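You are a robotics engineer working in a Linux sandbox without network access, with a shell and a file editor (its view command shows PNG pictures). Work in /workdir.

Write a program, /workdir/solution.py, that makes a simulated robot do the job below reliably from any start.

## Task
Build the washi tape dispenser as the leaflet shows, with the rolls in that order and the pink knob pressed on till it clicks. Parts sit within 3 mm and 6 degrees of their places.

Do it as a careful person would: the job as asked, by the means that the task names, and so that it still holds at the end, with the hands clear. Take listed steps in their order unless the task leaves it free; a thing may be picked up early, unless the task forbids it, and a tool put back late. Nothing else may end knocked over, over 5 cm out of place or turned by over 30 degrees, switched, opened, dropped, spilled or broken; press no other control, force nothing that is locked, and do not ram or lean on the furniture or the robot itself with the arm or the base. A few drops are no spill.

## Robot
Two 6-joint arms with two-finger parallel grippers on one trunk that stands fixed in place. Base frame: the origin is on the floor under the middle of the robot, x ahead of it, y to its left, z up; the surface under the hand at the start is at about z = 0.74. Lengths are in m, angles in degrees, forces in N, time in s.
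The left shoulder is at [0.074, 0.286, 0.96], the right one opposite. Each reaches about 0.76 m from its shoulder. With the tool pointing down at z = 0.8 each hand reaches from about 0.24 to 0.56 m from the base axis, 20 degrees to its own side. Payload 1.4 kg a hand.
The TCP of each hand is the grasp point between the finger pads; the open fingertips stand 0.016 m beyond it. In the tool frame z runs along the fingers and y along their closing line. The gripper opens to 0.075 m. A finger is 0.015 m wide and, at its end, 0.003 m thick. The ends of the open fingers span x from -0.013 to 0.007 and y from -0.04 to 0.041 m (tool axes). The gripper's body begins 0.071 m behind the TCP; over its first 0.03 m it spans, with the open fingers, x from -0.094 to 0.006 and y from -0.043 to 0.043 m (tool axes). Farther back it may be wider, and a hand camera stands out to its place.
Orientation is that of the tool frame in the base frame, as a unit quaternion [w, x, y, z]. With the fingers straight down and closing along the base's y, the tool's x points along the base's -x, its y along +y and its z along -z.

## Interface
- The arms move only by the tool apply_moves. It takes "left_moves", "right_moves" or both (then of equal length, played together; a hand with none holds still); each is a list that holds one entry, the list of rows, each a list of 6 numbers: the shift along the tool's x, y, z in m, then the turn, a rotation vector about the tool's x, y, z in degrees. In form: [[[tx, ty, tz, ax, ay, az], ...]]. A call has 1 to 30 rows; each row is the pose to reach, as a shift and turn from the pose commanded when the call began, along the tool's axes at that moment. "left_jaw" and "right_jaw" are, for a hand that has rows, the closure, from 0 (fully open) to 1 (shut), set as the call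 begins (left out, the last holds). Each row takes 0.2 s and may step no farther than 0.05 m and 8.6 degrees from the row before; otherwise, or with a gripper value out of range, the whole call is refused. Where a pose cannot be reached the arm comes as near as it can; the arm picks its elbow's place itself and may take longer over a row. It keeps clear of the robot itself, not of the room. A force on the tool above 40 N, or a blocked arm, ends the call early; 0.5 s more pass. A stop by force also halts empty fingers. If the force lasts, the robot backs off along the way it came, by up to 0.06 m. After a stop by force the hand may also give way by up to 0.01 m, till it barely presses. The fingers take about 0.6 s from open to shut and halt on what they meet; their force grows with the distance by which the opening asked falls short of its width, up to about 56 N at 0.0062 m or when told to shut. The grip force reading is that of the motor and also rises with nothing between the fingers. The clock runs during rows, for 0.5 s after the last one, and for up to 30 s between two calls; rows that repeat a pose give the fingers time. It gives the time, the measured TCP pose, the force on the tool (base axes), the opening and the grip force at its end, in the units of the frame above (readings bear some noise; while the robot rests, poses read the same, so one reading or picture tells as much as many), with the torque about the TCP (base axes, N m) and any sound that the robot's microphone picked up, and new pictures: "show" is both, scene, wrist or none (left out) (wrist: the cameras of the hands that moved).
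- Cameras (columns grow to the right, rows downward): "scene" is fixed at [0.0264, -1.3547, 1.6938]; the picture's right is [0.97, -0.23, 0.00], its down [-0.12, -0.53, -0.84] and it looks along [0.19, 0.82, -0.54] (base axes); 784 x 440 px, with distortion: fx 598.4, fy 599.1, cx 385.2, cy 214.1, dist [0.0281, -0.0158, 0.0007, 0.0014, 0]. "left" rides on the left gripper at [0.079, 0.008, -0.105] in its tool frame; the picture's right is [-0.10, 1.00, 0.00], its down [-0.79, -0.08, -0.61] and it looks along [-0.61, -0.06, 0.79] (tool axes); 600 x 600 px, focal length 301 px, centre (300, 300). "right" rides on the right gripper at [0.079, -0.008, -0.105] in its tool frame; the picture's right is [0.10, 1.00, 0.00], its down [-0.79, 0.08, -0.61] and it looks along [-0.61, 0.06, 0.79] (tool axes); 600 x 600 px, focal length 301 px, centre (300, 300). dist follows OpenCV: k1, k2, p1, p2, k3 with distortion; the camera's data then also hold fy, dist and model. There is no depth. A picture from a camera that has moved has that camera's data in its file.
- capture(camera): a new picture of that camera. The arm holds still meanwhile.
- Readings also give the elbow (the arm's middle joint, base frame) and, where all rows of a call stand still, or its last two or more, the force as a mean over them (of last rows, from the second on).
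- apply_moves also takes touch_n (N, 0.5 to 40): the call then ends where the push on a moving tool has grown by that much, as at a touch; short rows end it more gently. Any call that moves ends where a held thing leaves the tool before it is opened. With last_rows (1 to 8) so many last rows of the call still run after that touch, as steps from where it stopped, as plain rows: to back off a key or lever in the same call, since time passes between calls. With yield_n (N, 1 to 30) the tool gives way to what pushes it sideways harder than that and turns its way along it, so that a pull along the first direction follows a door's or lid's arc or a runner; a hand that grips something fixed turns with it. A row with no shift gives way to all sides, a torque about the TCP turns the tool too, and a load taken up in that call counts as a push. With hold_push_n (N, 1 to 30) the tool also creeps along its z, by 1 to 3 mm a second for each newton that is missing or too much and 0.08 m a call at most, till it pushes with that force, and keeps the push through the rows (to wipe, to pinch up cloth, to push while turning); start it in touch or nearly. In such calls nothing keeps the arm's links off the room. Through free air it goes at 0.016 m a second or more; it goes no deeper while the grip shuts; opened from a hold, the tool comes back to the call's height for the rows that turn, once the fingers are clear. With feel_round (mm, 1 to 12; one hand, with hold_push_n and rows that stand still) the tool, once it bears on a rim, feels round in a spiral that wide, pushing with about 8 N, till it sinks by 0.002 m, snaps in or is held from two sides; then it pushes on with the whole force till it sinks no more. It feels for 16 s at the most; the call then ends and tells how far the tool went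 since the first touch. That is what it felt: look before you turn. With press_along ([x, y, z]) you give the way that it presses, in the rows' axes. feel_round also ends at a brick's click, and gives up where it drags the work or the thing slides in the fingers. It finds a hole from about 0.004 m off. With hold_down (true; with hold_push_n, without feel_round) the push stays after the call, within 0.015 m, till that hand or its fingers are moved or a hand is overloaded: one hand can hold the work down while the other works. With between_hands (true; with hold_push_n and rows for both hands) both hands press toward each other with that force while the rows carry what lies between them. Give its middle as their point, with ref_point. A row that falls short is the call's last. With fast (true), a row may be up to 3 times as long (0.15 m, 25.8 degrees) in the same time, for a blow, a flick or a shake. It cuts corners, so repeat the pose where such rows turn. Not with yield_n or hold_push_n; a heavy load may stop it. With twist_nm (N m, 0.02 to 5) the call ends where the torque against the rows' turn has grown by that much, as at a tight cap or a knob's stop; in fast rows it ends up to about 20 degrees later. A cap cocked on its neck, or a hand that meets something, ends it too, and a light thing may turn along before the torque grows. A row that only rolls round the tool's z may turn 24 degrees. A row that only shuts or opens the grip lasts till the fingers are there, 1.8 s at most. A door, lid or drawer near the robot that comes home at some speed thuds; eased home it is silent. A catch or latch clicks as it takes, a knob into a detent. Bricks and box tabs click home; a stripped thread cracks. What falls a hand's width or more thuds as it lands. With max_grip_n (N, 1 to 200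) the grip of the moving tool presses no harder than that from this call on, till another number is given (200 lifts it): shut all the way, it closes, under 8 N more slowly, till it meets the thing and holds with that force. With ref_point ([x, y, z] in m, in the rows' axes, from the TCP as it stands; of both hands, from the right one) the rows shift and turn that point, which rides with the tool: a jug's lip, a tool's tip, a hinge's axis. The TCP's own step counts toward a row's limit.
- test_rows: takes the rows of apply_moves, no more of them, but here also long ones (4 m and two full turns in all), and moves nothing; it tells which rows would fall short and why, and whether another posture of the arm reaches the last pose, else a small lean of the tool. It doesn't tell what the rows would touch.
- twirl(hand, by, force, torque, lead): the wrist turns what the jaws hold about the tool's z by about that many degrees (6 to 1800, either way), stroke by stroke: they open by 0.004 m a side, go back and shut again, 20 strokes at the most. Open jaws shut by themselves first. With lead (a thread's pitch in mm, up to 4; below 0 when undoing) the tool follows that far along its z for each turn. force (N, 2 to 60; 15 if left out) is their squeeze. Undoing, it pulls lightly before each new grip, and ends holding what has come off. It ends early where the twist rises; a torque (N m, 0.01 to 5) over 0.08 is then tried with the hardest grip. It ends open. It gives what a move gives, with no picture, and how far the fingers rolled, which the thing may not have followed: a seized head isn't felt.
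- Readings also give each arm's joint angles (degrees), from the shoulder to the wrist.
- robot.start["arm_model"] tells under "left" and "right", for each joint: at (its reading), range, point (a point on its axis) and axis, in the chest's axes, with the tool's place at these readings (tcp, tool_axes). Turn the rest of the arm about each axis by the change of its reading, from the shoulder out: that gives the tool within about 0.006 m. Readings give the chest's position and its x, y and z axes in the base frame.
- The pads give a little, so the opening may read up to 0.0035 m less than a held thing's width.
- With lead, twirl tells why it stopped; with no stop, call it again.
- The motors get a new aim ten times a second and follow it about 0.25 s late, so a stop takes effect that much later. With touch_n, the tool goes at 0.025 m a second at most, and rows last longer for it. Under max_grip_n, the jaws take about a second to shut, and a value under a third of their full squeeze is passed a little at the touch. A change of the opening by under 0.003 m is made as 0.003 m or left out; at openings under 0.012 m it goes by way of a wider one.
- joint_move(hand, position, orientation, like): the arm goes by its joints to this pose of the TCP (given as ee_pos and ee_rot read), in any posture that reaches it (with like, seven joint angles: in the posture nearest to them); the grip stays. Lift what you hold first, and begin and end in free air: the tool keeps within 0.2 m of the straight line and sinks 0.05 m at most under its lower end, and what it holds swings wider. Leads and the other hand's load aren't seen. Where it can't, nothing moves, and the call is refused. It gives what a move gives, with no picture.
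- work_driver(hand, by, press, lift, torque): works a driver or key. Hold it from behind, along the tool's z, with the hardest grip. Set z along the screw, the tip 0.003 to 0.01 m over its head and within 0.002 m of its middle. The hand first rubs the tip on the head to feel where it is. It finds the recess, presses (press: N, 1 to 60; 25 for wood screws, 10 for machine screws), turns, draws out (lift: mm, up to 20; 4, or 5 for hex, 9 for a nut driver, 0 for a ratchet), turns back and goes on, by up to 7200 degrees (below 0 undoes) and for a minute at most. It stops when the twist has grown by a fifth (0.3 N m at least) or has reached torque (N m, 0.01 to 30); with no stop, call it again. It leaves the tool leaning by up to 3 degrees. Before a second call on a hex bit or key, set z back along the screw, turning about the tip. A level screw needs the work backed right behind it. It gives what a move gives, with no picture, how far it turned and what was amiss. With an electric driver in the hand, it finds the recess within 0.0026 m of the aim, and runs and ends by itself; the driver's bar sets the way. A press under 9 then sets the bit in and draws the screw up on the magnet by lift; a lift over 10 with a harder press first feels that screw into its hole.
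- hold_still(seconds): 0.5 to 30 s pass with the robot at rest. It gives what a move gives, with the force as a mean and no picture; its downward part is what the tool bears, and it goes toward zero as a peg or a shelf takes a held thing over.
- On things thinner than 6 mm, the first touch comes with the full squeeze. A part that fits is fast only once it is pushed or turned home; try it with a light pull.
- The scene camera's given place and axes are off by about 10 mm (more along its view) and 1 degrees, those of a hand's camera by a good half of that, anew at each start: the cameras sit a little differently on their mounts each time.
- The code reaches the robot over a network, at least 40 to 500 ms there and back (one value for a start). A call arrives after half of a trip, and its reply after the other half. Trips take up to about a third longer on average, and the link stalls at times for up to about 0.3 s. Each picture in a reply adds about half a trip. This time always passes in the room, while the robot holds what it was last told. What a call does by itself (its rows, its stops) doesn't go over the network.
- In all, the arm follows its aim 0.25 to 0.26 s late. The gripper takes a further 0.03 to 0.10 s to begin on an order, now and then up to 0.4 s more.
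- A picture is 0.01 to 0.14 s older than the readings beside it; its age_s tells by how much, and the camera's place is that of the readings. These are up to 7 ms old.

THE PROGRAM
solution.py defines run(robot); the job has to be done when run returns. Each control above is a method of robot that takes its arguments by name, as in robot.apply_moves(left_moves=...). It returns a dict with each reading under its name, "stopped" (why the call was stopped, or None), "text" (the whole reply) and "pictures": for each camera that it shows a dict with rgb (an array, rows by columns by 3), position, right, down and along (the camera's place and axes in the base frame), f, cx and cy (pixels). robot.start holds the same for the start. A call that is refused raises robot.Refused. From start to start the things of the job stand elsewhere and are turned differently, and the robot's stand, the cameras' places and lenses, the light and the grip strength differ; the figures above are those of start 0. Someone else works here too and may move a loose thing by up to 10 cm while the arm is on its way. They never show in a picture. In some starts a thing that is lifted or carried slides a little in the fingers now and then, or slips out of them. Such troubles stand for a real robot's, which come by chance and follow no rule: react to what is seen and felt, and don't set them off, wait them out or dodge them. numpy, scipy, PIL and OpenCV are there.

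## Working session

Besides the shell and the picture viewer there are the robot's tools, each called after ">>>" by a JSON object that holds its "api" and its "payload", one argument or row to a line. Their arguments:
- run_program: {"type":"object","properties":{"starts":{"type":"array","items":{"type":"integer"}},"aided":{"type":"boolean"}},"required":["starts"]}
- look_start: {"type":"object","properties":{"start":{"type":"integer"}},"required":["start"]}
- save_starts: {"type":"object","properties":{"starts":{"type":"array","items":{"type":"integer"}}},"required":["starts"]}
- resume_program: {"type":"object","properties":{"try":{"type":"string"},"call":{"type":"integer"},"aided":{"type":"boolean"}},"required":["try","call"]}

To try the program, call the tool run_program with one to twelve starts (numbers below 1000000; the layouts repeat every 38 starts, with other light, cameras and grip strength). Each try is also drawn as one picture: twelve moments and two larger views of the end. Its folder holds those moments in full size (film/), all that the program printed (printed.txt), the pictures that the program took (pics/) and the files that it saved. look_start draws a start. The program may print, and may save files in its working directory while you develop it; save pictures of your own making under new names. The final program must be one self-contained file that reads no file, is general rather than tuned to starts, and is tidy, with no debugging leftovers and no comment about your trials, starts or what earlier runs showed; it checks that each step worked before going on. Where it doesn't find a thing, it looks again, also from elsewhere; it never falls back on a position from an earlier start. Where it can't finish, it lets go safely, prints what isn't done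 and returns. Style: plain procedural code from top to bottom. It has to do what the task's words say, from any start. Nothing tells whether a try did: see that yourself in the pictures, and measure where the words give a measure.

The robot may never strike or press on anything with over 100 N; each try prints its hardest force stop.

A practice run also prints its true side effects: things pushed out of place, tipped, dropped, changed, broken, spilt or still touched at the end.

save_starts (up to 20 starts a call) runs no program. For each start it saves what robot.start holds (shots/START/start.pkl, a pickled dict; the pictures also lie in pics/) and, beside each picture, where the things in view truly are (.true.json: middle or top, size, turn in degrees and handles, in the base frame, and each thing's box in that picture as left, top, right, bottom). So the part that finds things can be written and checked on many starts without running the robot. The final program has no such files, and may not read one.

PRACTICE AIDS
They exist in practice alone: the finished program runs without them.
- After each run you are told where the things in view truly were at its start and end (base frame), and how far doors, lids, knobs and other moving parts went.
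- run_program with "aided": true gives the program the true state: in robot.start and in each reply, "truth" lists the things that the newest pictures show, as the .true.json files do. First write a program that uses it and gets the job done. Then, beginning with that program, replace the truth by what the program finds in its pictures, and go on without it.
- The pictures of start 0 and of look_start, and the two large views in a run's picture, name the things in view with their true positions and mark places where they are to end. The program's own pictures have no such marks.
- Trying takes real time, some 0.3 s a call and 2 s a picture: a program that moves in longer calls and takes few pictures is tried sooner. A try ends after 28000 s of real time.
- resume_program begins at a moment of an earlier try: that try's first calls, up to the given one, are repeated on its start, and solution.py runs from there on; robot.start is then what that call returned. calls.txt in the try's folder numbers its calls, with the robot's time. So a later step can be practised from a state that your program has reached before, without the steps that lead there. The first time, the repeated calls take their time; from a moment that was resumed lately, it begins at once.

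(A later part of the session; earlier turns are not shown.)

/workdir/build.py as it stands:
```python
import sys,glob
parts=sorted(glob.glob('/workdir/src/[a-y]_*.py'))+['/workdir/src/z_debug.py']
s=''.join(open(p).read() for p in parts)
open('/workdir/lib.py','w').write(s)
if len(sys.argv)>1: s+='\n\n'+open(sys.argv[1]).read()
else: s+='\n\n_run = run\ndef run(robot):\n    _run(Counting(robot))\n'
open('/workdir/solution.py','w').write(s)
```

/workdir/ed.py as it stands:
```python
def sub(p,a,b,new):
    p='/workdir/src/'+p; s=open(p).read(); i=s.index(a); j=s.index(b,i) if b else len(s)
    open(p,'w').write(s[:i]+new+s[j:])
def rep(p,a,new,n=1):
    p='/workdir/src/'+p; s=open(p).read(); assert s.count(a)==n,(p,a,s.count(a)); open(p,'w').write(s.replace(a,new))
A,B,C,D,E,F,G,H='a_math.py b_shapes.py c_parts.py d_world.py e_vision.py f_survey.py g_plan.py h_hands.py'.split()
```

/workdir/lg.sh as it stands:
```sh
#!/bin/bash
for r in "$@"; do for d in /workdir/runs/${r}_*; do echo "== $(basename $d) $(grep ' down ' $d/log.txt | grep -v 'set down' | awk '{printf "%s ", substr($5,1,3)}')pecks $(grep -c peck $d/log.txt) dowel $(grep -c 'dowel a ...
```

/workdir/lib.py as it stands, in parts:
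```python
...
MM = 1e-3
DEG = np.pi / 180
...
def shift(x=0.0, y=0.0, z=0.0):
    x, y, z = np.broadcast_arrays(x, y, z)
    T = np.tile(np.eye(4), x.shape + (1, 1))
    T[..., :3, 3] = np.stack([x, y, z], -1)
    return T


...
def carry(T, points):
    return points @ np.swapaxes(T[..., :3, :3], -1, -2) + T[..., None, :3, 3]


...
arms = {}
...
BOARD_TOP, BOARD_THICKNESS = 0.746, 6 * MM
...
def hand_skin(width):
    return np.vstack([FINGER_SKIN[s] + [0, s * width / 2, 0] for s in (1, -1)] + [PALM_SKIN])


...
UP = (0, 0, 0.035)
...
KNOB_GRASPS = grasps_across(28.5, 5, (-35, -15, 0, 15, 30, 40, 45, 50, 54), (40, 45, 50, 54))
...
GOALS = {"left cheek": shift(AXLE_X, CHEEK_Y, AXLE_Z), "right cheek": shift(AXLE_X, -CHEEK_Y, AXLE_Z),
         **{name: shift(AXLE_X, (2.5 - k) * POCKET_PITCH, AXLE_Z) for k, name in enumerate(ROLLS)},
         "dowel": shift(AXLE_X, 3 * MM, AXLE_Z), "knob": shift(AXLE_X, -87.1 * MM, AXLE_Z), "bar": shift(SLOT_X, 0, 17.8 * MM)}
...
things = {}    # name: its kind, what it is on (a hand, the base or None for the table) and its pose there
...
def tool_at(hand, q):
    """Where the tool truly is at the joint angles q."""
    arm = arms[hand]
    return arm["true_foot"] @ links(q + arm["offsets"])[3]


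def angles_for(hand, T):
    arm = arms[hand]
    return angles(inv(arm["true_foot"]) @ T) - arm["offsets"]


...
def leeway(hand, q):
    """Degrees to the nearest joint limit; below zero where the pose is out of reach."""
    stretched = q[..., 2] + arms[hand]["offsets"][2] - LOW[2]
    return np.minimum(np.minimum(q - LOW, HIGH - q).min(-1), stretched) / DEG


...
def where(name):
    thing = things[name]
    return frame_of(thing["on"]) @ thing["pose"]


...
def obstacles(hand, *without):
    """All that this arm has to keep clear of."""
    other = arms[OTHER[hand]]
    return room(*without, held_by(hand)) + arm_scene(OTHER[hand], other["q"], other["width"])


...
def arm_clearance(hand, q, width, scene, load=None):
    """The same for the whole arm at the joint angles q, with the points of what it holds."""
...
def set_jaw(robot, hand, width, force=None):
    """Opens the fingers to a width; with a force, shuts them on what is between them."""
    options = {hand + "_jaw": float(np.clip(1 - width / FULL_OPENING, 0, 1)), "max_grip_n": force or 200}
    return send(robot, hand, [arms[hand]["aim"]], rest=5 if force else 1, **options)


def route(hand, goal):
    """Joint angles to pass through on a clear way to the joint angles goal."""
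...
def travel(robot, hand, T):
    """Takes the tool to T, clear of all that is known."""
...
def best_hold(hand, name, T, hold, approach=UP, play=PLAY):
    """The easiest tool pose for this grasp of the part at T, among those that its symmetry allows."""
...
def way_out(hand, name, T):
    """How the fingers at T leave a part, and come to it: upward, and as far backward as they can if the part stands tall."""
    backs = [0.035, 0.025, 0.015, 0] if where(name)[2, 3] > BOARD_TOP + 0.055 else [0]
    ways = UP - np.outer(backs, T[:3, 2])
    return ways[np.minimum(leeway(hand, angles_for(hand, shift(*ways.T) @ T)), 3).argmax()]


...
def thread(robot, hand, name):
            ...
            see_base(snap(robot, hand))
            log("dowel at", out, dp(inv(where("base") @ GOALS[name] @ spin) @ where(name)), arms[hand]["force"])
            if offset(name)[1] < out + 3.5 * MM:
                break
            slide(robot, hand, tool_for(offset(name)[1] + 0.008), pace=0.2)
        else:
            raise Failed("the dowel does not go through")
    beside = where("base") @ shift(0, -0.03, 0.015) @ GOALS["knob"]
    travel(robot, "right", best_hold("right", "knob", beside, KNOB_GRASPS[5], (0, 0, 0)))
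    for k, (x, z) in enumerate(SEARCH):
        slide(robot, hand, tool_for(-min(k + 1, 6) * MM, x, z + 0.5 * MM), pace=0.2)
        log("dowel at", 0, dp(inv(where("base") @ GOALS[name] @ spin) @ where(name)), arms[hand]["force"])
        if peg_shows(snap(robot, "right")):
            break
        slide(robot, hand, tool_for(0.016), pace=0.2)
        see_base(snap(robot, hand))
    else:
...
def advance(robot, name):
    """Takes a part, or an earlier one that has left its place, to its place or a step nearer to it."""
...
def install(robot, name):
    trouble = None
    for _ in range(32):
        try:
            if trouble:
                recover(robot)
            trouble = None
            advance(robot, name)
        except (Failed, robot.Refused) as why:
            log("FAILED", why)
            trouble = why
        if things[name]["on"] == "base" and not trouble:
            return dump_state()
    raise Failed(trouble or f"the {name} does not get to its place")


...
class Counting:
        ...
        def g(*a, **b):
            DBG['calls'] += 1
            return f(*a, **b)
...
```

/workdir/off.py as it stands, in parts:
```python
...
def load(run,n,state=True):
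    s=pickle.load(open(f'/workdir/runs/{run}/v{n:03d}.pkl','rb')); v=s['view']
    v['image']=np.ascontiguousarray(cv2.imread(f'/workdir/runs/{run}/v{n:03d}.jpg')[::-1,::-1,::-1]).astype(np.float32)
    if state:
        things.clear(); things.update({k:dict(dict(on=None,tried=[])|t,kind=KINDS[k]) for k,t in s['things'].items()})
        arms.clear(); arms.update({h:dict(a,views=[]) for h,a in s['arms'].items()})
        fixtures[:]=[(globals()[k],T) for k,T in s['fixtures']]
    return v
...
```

```bash
cd /workdir && awk -F'[][ ]' '$2>=325 && $2<=400' runs/067_start71027/log.txt | grep -v "\] base\|measure base" | sed 's/ [0-9]*s [0-9]*r//' | awk '/VIEW/{printf "v%s ",$3; next}{print}' | cut -c1-260 | grep -v "measure dowel\|sightings\|agreed" | head -40; sed -n 383,386p runs/067_start71027/calls.txt | cut -c1-200
```

```text
[331] plan dowel left 0 0.23 5.93 None
[339] at grasp [-0.16  1.23 -0.64 -0.42  0.25  0.28]
[340] width 0.0 28.6
[340] FAILED the fingers missed the dowel
[351] plan dowel left 0 0.85 5.93 None
[356] at grasp [ 0.17 -0.61 -1.   -0.17 -0.02 -0.01]
[357] width 27.6 28.6
[361] still moving [-0.03 -0.21  0.42 -0.31  0.07 -0.02]
v100 [362] grip dowel 0.79 [-0.03 -0.07 -0.12 -0.   -0.04 -0.  ]
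[362] grip wide dowel 0.79 [-0.02 -0.06 -0.12 -0.   -0.04  0.  ]
v101 [364] grip dowel 0.78 [-0.28  0.2  -0.27  0.09  0.97  0.18]
[364] grip wide dowel 0.72 [-0.4   0.28 -0.37  0.11  1.26  0.23]
v102 [366] grip dowel 0.75 [-0.34  0.06 -0.39  0.06  0.99  0.13]
[366] grip wide dowel 0.82 [-0.46  0.2  -0.47  0.11  1.33  0.23]
[368] dowel before [ -0.21 161.64  -0.68   0.02   0.14  -0.26]
v103 [370] dowel at 0.14 [ -0.08 142.81  -2.88   0.4   -0.48  -0.02] [ 0.9  0.6 -0.8]
v104 [372] dowel at 0.11 [ -0.06 108.81  -3.25   0.19   0.2    0.12] [ 0.3  0.8 -0.3]
v105 [374] dowel at 0.08 [-0.65 84.44 -0.65  0.43  0.18  0.  ] [ 1.2  0.8 -1.5]
v106 [377] dowel at 0.08 [-0.52 81.5  -2.13  0.29 -0.    0.13] [ 0.5  0.1 -0.1]
v107 [379] dowel at 0.05 [-0.58 50.39 -1.54  0.14  0.04 -0.14] [ 0.5  0.5 -0.4]
v108 [381] dowel at 0.03 [-0.39 26.25 -1.53  0.09  0.05 -0.13] [ 1.   0.3 -1.6]
v109 [383] dowel at 0.01 [-0.74 14.27 -0.76  0.11  0.18 -0.24] [0.  0.3 0.2]
[384] TEXT right ['stopped in row 20 (right hand): the force on the tool passed its limit at 40 N (the readings are from after the stop); the commanded pose is now the measured one']
[384] FAILED stopped on the way: stopped in row 20 (right hand): the force on the tool passed its limit at 40 N (the readings are from after the stop); the commanded pose is now the measured one
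v110 [393] grip dowel 0.72 [-0.23  0.16 -0.32  0.02  0.26  0.05]
[393] grip wide dowel 0.73 [ 0.11  0.39 -0.23 -0.04 -1.45 -0.11]
[394] set down [-2.8  -0.67 12.38 -0.2   1.06  0.11]
[394] FAILED something lies where the dowel was to be set down
v111 [400] grip dowel 0.72 [ 0.15 -0.22  0.17  0.03 -0.12  0.05]
[400] grip wide dowel 0.73 [ 0.1  -0.2   0.12  0.03  0.02  0.06]
383 830.5 s apply_moves
384 835.3 s apply_moves
385 836.0 s joint_move
386 840.6 s apply_moves
```

View /workdir/runs/067_start71027/film.png

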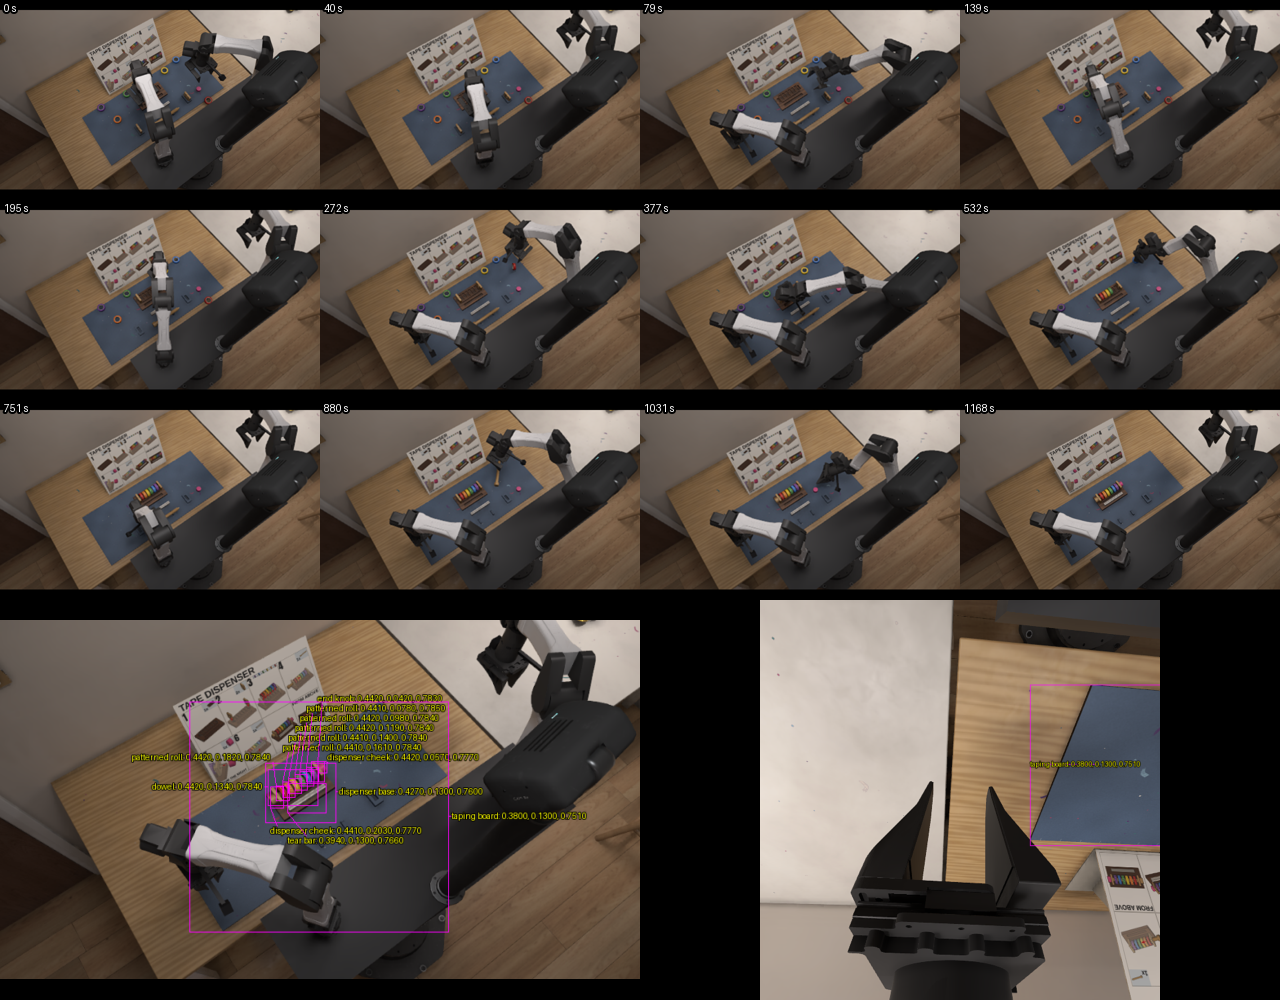

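```bash
cd /workdir && cat src/z_debug.py | sed -n 1,39p | cut -c1-220; grep -n "^\[\?38[3-5]" runs/067_start71027/moves.txt | cut -c1-260; sed -n 108,137p src/b_shapes.py
```

```text
# DEBUG
import pickle, time, os
np.set_printoptions(precision=2, suppress=True, linewidth=200)
DBG = dict(n=0, f=None, t0=time.time(), clock=0, calls=0, truth={})
def log(*a):
    if DBG['f'] is None: DBG['f'] = open('log.txt', 'w', buffering=1)
    print(f"[{DBG['calls']} {DBG['clock']:.0f}s {time.time()-DBG['t0']:.0f}r]", *[round(float(x), 2) if isinstance(x, (float, np.floating)) else x for x in a], file=DBG['f'])
def log_reply(hand, reply):
    DBG['clock'] = reply['clock']
    extra = [l for l in reply['text'].split('\n') if not l.startswith(('left_', 'right_', 'chest', 'clock', 'left joints allow', 'right joints allow', 'stops so far'))]
    if extra: log('TEXT', hand, extra)
    a = arms[hand]
    with open('moves.txt', 'a') as f: print(DBG['calls'], hand, *np.r_[a['motors'] / DEG, (a['aim'] - a['motors']) / DEG, a['force'], reply[hand + '_torque'], tool(hand)[:3, 3] / MM, a['width'] / MM, reply[hand + '_grasp
def log_view(view):
    view['n'] = DBG['n']; DBG['n'] += 1
    log('VIEW', view['n'], view['hand'])
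    cv2.imwrite(f"v{view['n']:03d}.jpg", view['image'][::-1, ::-1, ::-1].clip(0, 255).astype(np.uint8), [1, 95])
    state = dict(view={k: v for k, v in view.items() if k != 'image'}, things={n: {k: v for k, v in t.items() if k != 'kind'} for n, t in things.items()},
                 arms={h: {k: v for k, v in a.items() if k != 'views'} for h, a in arms.items()}, fixtures=[([k for k, v in globals().items() if v is s][0], T) for s, T in fixtures], calls=DBG['calls'])
    pickle.dump(state, open(f"v{view['n']:03d}.pkl", 'wb'))
    return view
def log_fit(view, T, points, good):
    if 'n' not in view: return
    with open(f"v{view['n']:03d}.fit", 'ab') as f: pickle.dump((pixels(view, carry(inv(view['camera']) @ T, points)), good), f)
def dp(T): return unpose(T) / ([MM] * 3 + [DEG] * 3)
def dump_state():
    pickle.dump(dict(things={n: {k: v for k, v in t.items() if k != 'kind'} for n, t in things.items()}, arms={h: {k: v for k, v in a.items() if k != 'views'} for h, a in arms.items()},
                fixtures=[([k for k, v in globals().items() if v is s][0], T) for s, T in fixtures]), open(f"state{DBG['calls']:03d}.pkl", 'wb'))
    log('STATE', DBG['calls'])
class Counting:
    def __init__(s, r): s.r = r; s.start = r.start; s.Refused = r.Refused
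    def __getattr__(s, k):
        f = getattr(s.r, k)
        def g(*a, **b):
            DBG['calls'] += 1
            return f(*a, **b)
        return g
375:383 left -3.72 38.66 96.99 47.87 -26.62 -90.81 -0.2 -0.56 0.18 -0.37 -0.44 0.43 0.0 0.3 0.2 0.06 -0.05 0.02 454.56 228.38 793.7 27.6 52.8
376:384 right 22.52 42.84 124.99 -37.38 35.54 -111.2 1.54 1.49 0.55 -2.9 1.44 -3.74 -0.4 0.3 -0.9 0.0 0.02 -0.01 448.35 -24.74 806.12 74.7 0.1
WHITE, PAPER, BLACK = (195, 184, 174), (230, 220, 205), (30, 30, 30)
FULL_OPENING = 0.075

FINGER_CUTS = [[(-6.8, 0.1, 16), (4.7, 0.1, 16), (5.3, 2.7, 16), (-6.8, 2.7, 16)],
               [(-29.9, 0.7, -11), (5.0, 0.1, -11), (5.3, 7.5, -11), (-29.9, 5, -11)],
               [(-46.6, 2.1, -29), (5.2, 0.1, -45), (5.5, 21.5, -45), (-46.6, 12, -29)],
               [(-95, 2, -52), (-95, 2, -64), (5.2, 0.1, -64), (5.5, 26, -64), (-95, 22, -64)]]
FINGERS = {s: [solid(hull(np.array(a + b) * [1, s, 1]), BLACK) for a, b in zip(FINGER_CUTS, FINGER_CUTS[1:])]
           for s in (1, -1)}
PALM = [solid(box((-95, 9), (-46, 46), (-101, -63)), BLACK), solid(box((-74, -14), (-30, 30), (-196, -101)), BLACK),
        solid(box((0, 70), (-14, 14), (-112, -92)), BLACK), solid(box((68, 94), (-20, 20), (-126, -100)), BLACK)]
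WRIST = [solid(box((-90, 40), (-32, 32), (-32, 105)), BLACK)]
ARM_LINK = [solid(box((-70, 30), (-32, 32), (-270, 30)), WHITE)]
FINGER_SKIN = {s: np.vstack([skin(FINGERS[s][:2], 7 * MM), skin(FINGERS[s][2:], 20 * MM)]) for s in (1, -1)}
PALM_SKIN, WRIST_SKIN, LINK_SKIN = skin(PALM, 20 * MM), skin(WRIST, 35 * MM), skin(ARM_LINK, 50 * MM)

PLATFORM = [solid(box((-100, 158), (-430, 430), (-200, -85)), BLACK)]
TABLE = [solid(box((-450, 600), (-800, 800), (-100, -10)), WOOD)]
BOARD = [solid(box((-211, 119), (-400, 400), (-10, -4)), SLATE)]
LEAFLET = [solid(hull([(x, y, z) for y in (-210, 210) for x, z in ((0, 0), (134, 265), (135, 265), (1, 0))]), PAPER)]
LEAFLET_ROOM = [solid(hull([(x, y, z) for y in (-230, 230) for x, z in ((-8, 0), (130, 275), (200, 275), (200, 0))]), PAPER)]
BOARD_TOP, BOARD_THICKNESS = 0.746, 6 * MM


def hand_scene(tool, width):
    return [(FINGERS[s], tool @ shift(y=s * width / 2)) for s in (1, -1)] + [(PALM, tool)]


def hand_skin(width):
    return np.vstack([FINGER_SKIN[s] + [0, s * width / 2, 0] for s in (1, -1)] + [PALM_SKIN])
```

```bash
cd /workdir && cat > /tmp/t1.py <<'E'
exec(open('/workdir/off.py').read())
v=load('067_start71027',109)
h='right'
beside = where("base") @ shift(0, -0.03, 0.015) @ GOALS["knob"]
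T=best_hold("right", "knob", beside, KNOB_GRASPS[5], (0, 0, 0))
goal=angles_for(h,T); print('width',arms[h]['width'],'goal',(goal/DEG).round(1),(T[:3,3]/MM).round())
way=route(h,goal); print((np.array(way)/DEG).round(1))
q=np.array([22.52,42.84,124.99,-37.38,35.54,-111.2])*DEG
stops=np.array([arms[h]['q'],*way])
Q=np.vstack([np.linspace(a,b,25) for a,b in zip(stops,stops[1:])])
names=[[k for k,v in globals().items() if v is s][0] for s,_ in fixtures]+[n for n,t in things.items() if t['pose'] is not None]+['L']*6
for qq in list(Q[-12::2])+[q]:
    sc=obstacles(h); g=[arm_clearance(h,qq,arms[h]['width'],[it]) for it in sc]
    k=np.argsort(g)[:3]; print((tool_at(h,qq)[:3,3]/MM).round(),[(names[i],round(g[i]/MM,1)) for i in k])
P=carry(tool_at(h,q),hand_skin(0.075)); i=P[:,2].argmin(); print(P[i]/MM,hand_skin(0.075)[i]/MM)
E
python3 /tmp/t1.py; grep -l "passed its limit" runs/0[4-6]*/log.txt; grep -n "^38[2-7] " runs/067_start71027/moves.txt | cut -c1-170
```

```text
width 0.0747 goal [  23.8   44.   125.4  -40.1   36.7 -114.9] [442. -14. 806.]
[[  23.8   44.   125.4  -40.1   36.7 -114.9]]
[ 481. -249.  829.] [('PLATFORM', np.float64(26.5)), ('TABLE', np.float64(26.5)), ('BOARD', np.float64(26.5))]
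[ 491. -202.  819.] [('PLATFORM', np.float64(26.5)), ('TABLE', np.float64(26.5)), ('BOARD', np.float64(26.5))]
[ 493. -155.  812.] [('PLATFORM', np.float64(26.5)), ('TABLE', np.float64(26.5)), ('BOARD', np.float64(26.5))]
[ 487. -111.  808.] [('PLATFORM', np.float64(26.5)), ('TABLE', np.float64(26.5)), ('BOARD', np.float64(26.5))]
[474. -69. 806.] [('BOARD', np.float64(18.7)), ('TABLE', np.float64(24.7)), ('PLATFORM', np.float64(26.5))]
[454. -31. 806.] [('BOARD', np.float64(4.8)), ('TABLE', np.float64(10.8)), ('PLATFORM', np.float64(26.5))]
[448. -24. 806.] [('BOARD', np.float64(3.0)), ('TABLE', np.float64(9.0)), ('PLATFORM', np.float64(26.5))]
[ 409.27 -134.83  752.41] [-95.  -59.5 -64. ]
runs/040_start167/log.txt
runs/040_start170/log.txt
runs/062_start348/log.txt
runs/067_start71027/log.txt
374:382 left -3.7 38.85 96.69 48.18 -26.68 -90.77 -0.23 -0.74 0.48 -0.68 -0.38 0.39 0.3 -0.6 -0.7 0.08 -0.01 -0.04 454.66 228.39 793.64 27.6 53.4
375:383 left -3.72 38.66 96.99 47.87 -26.62 -90.81 -0.2 -0.56 0.18 -0.37 -0.44 0.43 0.0 0.3 0.2 0.06 -0.05 0.02 454.56 228.38 793.7 27.6 52.8
376:384 right 22.52 42.84 124.99 -37.38 35.54 -111.2 1.54 1.49 0.55 -2.9 1.44 -3.74 -0.4 0.3 -0.9 0.0 0.02 -0.01 448.35 -24.74 806.12 74.7 0.1
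377:386 left 19.36 46.6 83.3 65.19 -24.45 -116.33 0.14 0.49 -0.62 0.54 -0.03 -0.19 -1.0 -0.1 -0.7 0.02 -0.03 0.01 459.81 394.58 792.93 27.6 53.2
378:387 left 19.33 43.4 80.48 70.96 -24.46 -116.41 0.19 -0.36 -0.36 0.61 -0.01 -0.12 2.4 1.4 -1.8 0.0 0.01 -0.01 460.7 394.68 827.66 27.6 53.1
```

```bash
cd /workdir && python3 - <<'E'
exec(open('/workdir/ed.py').read())
rep(H,'''    travel(robot, "right", best_hold("right", "knob", beside''','''    set_jaw(robot, "right", KNOB_GRASPS[5]["width"])
    travel(robot, "right", best_hold("right", "knob", beside''')
E
python3 build.py; for x in 067_start71012 067_start71024 067_start71003 067_start71009 065_start850003; do echo == $x; grep -B5 -A2 -m1 "FAILED out of reach" runs/$x/log.txt | grep -v "measure\|VIEW" | sed 's/ [0-9]*s [0-9]*r//' | cut -c1-200; done
```

```text
== 067_start71012
[338] peg 2.39 [ 0.1  -0.21  0.01]
[338] grip knob 0.8 [ 0.53 -0.08 -0.64 -0.   -0.27  0.  ]
[338] grip wide knob 0.77 [ 1.   -0.06 -1.35  0.02 -0.97 -0.03]
[339] TEXT right ['right hand out of reach, approached as far as the arm can: row 3 (row 3: joint 6 at its end (1 is at the shoulder); short by 0.004 m and 2.0 degrees)']
[340] FAILED out of reach
[350] grip knob 0.83 [-0.54  0.33  0.53  0.08 -0.04 -0.09]
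== 067_start71024
[357] peg 2.67 [ 0.44 -0.13 -0.14]
[357] grip knob 0.87 [ 0.27  0.08 -0.48  0.3   0.35 -0.35]
[357] grip wide knob 0.88 [ 0.41  0.08 -0.73  0.26  0.36 -0.3 ]
[358] TEXT right ['right hand out of reach, approached as far as the arm can: row 2 (row 2: joint 6 at its end (1 is at the shoulder); short by 0.003 m and 3.0 degrees)']
[359] FAILED out of reach
[369] grip knob 0.95 [ 0.12  0.07 -0.76 -0.22  0.6   0.27]
== 067_start71003
[404] plan bar left 28 0.57 2.16 None
[410] still moving [-0.01 -0.34  0.61 -0.4   0.11  0.14]
[411] FAILED out of reach
[413] plan bar left 21 1.44 2.62 None
== 067_start71009
[215] base 0.89 [-0.01 -0.29 -0.53 -0.14 -0.02 -0.16]
[215] down green 0.0 [ 0.16 -0.48 -0.55] [ 1.2 -1.1  1. ]
[216] FAILED out of reach
[219] plan green right 16 2.23 3.65 [ 445.  -330.   768.5    0.     0.   120. ]
== 065_start850003
[115] STATE 115
[115] plan orange right 7 2.88 3.53 [ 310.  -255.   768.5    0.     0.     0. ]
[119] FAILED out of reach
[122] plan orange left 0 2.13 3.85 [ 355.  -165.   768.5    0.     0.    60. ]
```

```bash
cd /workdir && awk -F'[][ ]' '$2>=203 && $2<=262' runs/067_start71009/log.txt | grep -v "\] base\|measure base" | sed 's/ [0-9]*s [0-9]*r//' | awk '/VIEW/{printf "v%s ",$3; next}{print}' | cut -c1-150 | grep -v "sightings\|grip wide" | awk '/measure/{m++; if(m>3)next} !/measure/{m=0} {print}' | head -40; grep -n "^21[3-9] \|^22[0-7] " runs/067_start71009/moves.txt | cut -c1-170; grep -n "^LOW\|^HIGH\|LOW, HIGH" src/a_math.py
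```

```text
v59 [203] measure green 0.76 1.0 0.42 [ 0.6   0.01 -1.67] [-0.71  0.21 -0.01]
[204] at grasp [ 1.12  0.19  0.33 -0.19  0.15 -0.02]
[205] width 14.7 15.0
v60 [208] grip green 0.86 [ 0.83 -0.1  -0.36  1.73  0.04 -1.13]
[212] still moving [ 0.05 -0.37  0.59 -0.47 -0.02 -0.1 ]
v61 [213] grip green 0.76 [-0.06  0.03 -0.46  0.01  0.   -0.03]
v62 [215] down green 0.0 [ 0.16 -0.48 -0.55] [ 1.2 -1.1  1. ]
[215] measure green 0.65 0.97 0.18 [-0.84 -0.01  0.54] [-0.34 -0.32 -0.4 ]
[215] measure green 0.69 0.95 0.17 [-0.86 -0.01  0.29] [-0.17  0.06  0.07]
[216] FAILED out of reach
[219] plan green right 16 2.23 3.65 [ 445.  -330.   768.5    0.     0.   120. ]
v63 [224] measure green 0.84 0.88 0.57 [-0.06 -0.15 -2.44] [-0.21 -0.44 -0.68]
[225] at grasp [-0.68  0.59  0.06 -0.32 -0.01  0.07]
[226] width 49.5 45.0
[226] FAILED the fingers missed the green
v64 v65 v66 [237] measure green 0.86 0.95 0.55 [ 0.54 -0.09  1.06] [ 1.39  0.5  -0.24]
[237] measure green 0.91 0.81 0.64 [ 0.01 -0.01  0.56] [-1.57 -1.1   0.85]
[237] measure green 0.86 0.99 0.52 [-0.37  0.06 -0.78] [ 0.23  0.26 -0.28]
[237] agreed green 0 0.87 [592.72 -73.91 785.38 -90.79   0.15 155.26]
[237] agreed green 0 0.9 [593.92 -73.58 784.64  -0.42  -0.56  -0.12]
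[237] STATE 237
[237] plan blue right 0 1.39 3.6 [475.  -60.  768.5   0.    0.   90. ]
[240] still moving [ 0.    0.06  0.41 -0.28  0.21  0.02]
v67 [241] measure blue 1.0 1.0 1.0 [ 0.02 -0.93  0.  ] [-1.   -1.11  0.46]
[242] at grasp [-0.13  0.23 -0.12  0.25  0.07  0.46]
[243] width 44.1 45.0
v68 [247] grip blue 0.84 [-0.75  0.1   0.51  0.05  0.16  0.03]
[248] set down [-0.78 -0.15  0.09  0.01  0.06  0.31]
[250] plan blue right 9 0.12 0.06 None
v69 [253] measure blue 0.97 1.0 0.84 [0.01 0.29 0.13] [-0.44  4.2   0.06]
[254] at grasp [-0.87  0.36 -0.08  0.33 -0.26  0.18]
[255] width 14.7 15.0
v70 [258] grip blue 0.95 [ 0.21 -0.08 -0.03  0.29 -0.   -0.71]
v71 [261] grip blue 0.94 [-0.13 -0.01  0.18  0.05  0.   -0.17]
209:213 left -43.11 72.46 31.12 38.72 31.07 32.27 0.12 0.02 -0.39 0.07 0.15 -0.1 0.3 -0.6 0.0 0.0 0.0 0.01 573.37 -72.17 829.66 14.7 19.6
210:214 left -42.75 75.58 29.65 38.16 29.9 33.9 0.16 0.54 0.62 -0.69 -0.06 0.1 0.8 -0.7 1.8 0.02 0.06 0.02 573.92 -72.81 805.42 14.7 19.4
211:215 left -42.74 75.44 29.96 37.96 29.85 33.91 0.15 0.69 0.32 -0.49 -0.01 0.08 1.2 -1.1 1.0 0.02 0.04 -0.02 573.92 -72.81 805.42 14.7 19.6
212:216 left -42.7 75.84 29.46 38.32 29.73 33.98 0.11 0.28 0.82 -0.85 0.11 0.02 -0.7 1.1 0.3 0.0 -0.02 0.01 573.59 -72.49 803.45 18.6 0.1
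213:218 left -44.71 65.79 44.32 34.39 30.65 35.55 -0.16 -0.53 0.15 -0.13 0.28 0.21 1.7 -1.1 -0.4 0.0 -0.02 0.01 548.83 -73.68 825.35 18.6 0.1
214:220 left 33.07 8.88 97.41 73.55 0.03 -32.84 0.03 -0.14 -0.22 0.64 -0.25 -0.19 1.4 0.9 0.5 -0.02 0.01 0.01 273.67 470.77 971.83 18.6 0.0
215:221 right -32.85 8.68 97.32 73.96 0.16 32.62 0.0 0.0 0.0 0.0 0.0 0.0 0.6 -0.2 -0.2 0.0 -0.03 0.0 283.72 -467.99 972.75 58.5 0.1
216:222 right 22.44 60.14 49.81 49.7 13.29 71.37 -0.08 0.88 -1.32 0.41 0.45 0.61 -2.0 -0.5 1.2 -0.02 0.03 -0.01 589.41 -77.93 830.77 58.5 0.0
217:223 right 22.45 60.15 49.78 49.7 13.29 71.36 -0.09 0.86 -1.29 0.4 0.46 0.62 -1.7 -0.8 0.4 0.0 -0.02 -0.02 589.41 -77.83 830.77 58.5 0.0
218:224 right 22.5 60.06 49.97 49.53 13.15 71.31 -0.13 0.95 -1.48 0.57 0.6 0.67 -0.8 -0.3 0.5 -0.02 -0.01 -0.01 589.41 -77.83 830.77 58.5 0.1
219:225 right 22.4 62.45 53.4 43.53 12.54 69.2 -0.08 0.15 0.87 -0.92 -0.34 -0.17 -0.8 0.0 1.4 0.0 0.0 0.0 590.15 -78.82 795.68 58.5 0.1
220:226 right 22.4 62.35 54.13 43.34 12.4 68.86 -0.08 0.25 0.14 -0.73 -0.2 0.17 -0.8 -0.7 1.8 -0.05 0.06 -0.04 587.66 -80.24 792.77 49.5 17.8
90:LOW = np.array([-140, -88, 22, -88, -88, -118]) * DEG
91:HIGH = np.array([140, 118, 175, 88, 88, 118]) * DEG
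```

```bash
cd /workdir && python3 - <<'E'
exec(open('/workdir/ed.py').read())
rep(G,'''    """How the fingers at T leave a part, and come to it: upward, and as far backward as they can if the part stands tall."""
    backs = [0.035, 0.025, 0.015, 0] if where(name)[2, 3] > BOARD_TOP + 0.055 else [0]
    ways = UP - np.outer(backs, T[:3, 2])
    return ways[np.minimum(leeway(hand, angles_for(hand, shift(*ways.T) @ T)), 3).argmax()]
''','''    """How the fingers at T leave a part, and come to it: upward, and backward if the part stands tall or the arm is too short."""
    backs, enough = ([0.035, 0.025, 0.015, 0], 3) if where(name)[2, 3] > BOARD_TOP + 0.055 else ([0, 0.008, 0.015, 0.025], 0)
    ways = UP - np.outer(backs, T[:3, 2])
    return ways[np.minimum(leeway(hand, angles_for(hand, shift(*ways.T) @ T)), enough).argmax()]
''')
rep(H,'''            trouble = None
            advance(robot, name)
''','''            trouble = None
            if things[name]["on"] != "base":
                advance(robot, name)
''')
E
python3 build.py; cat > /tmp/t1.py <<'E'
exec(open('/workdir/off.py').read())
v=load('067_start71009',62)
T=tool_at('left',np.array([-42.7,75.84,29.46,38.32,29.73,33.98])*DEG)
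w=way_out('left','green',T); print(w,leeway('left',angles_for('left',shift(*w)@T)),leeway('left',angles_for('left',shift(*UP)@T)))
E
python3 /tmp/t1.py; grep -h "FAILED" runs/05[5-9]*/log.txt runs/06*/log.txt | sed 's/.*FAILED //; s/\(red\|orange\|yellow\|green\|blue\|purple\)/roll/; s/\(left\|right\) cheek/cheek/' | cut -c1-60 | sort | uniq -c | sort -rn | head -32; python3 -c "
print([s%38 for s in (71006,82000,82003,82004,82008,82011,82015,82019,82022,82026,82030,82033)])"
```

```text
[-0.01 -0.    0.04] 3.514945555381076 -6.747112239640412
     28 the roll slipped out of the fingers
     22 the roll is not where it was
     20 the bar is out of reach
     10 out of reach
      4 the dowel is not where it was
      4 the bar slipped out of the fingers
      3 the knob slipped out of the fingers
      3 the cheek slipped out of the fingers
      2 the dowel is not home
      2 the bar is not where it was
      2 the bar has moved
      2 something lies where the bar was to be set down
      1 the roll has moved
      1 the fingers missed the roll
      1 the fingers missed the dowel
      1 the fingers do not get round the roll
      1 the dowel is not in sight
      1 the cheek is not where it was
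      1 the bar lies the other way round
      1 the bar does not sit right in the fingers
      1 the bar does not go in
      1 the arm fell short
      1 stopped on the way: stopped in row 20 (right hand): the forc
      1 something lies where the roll was to be set down
      1 something lies where the dowel was to be set down
[22, 34, 37, 0, 4, 7, 11, 15, 18, 22, 26, 29]
```

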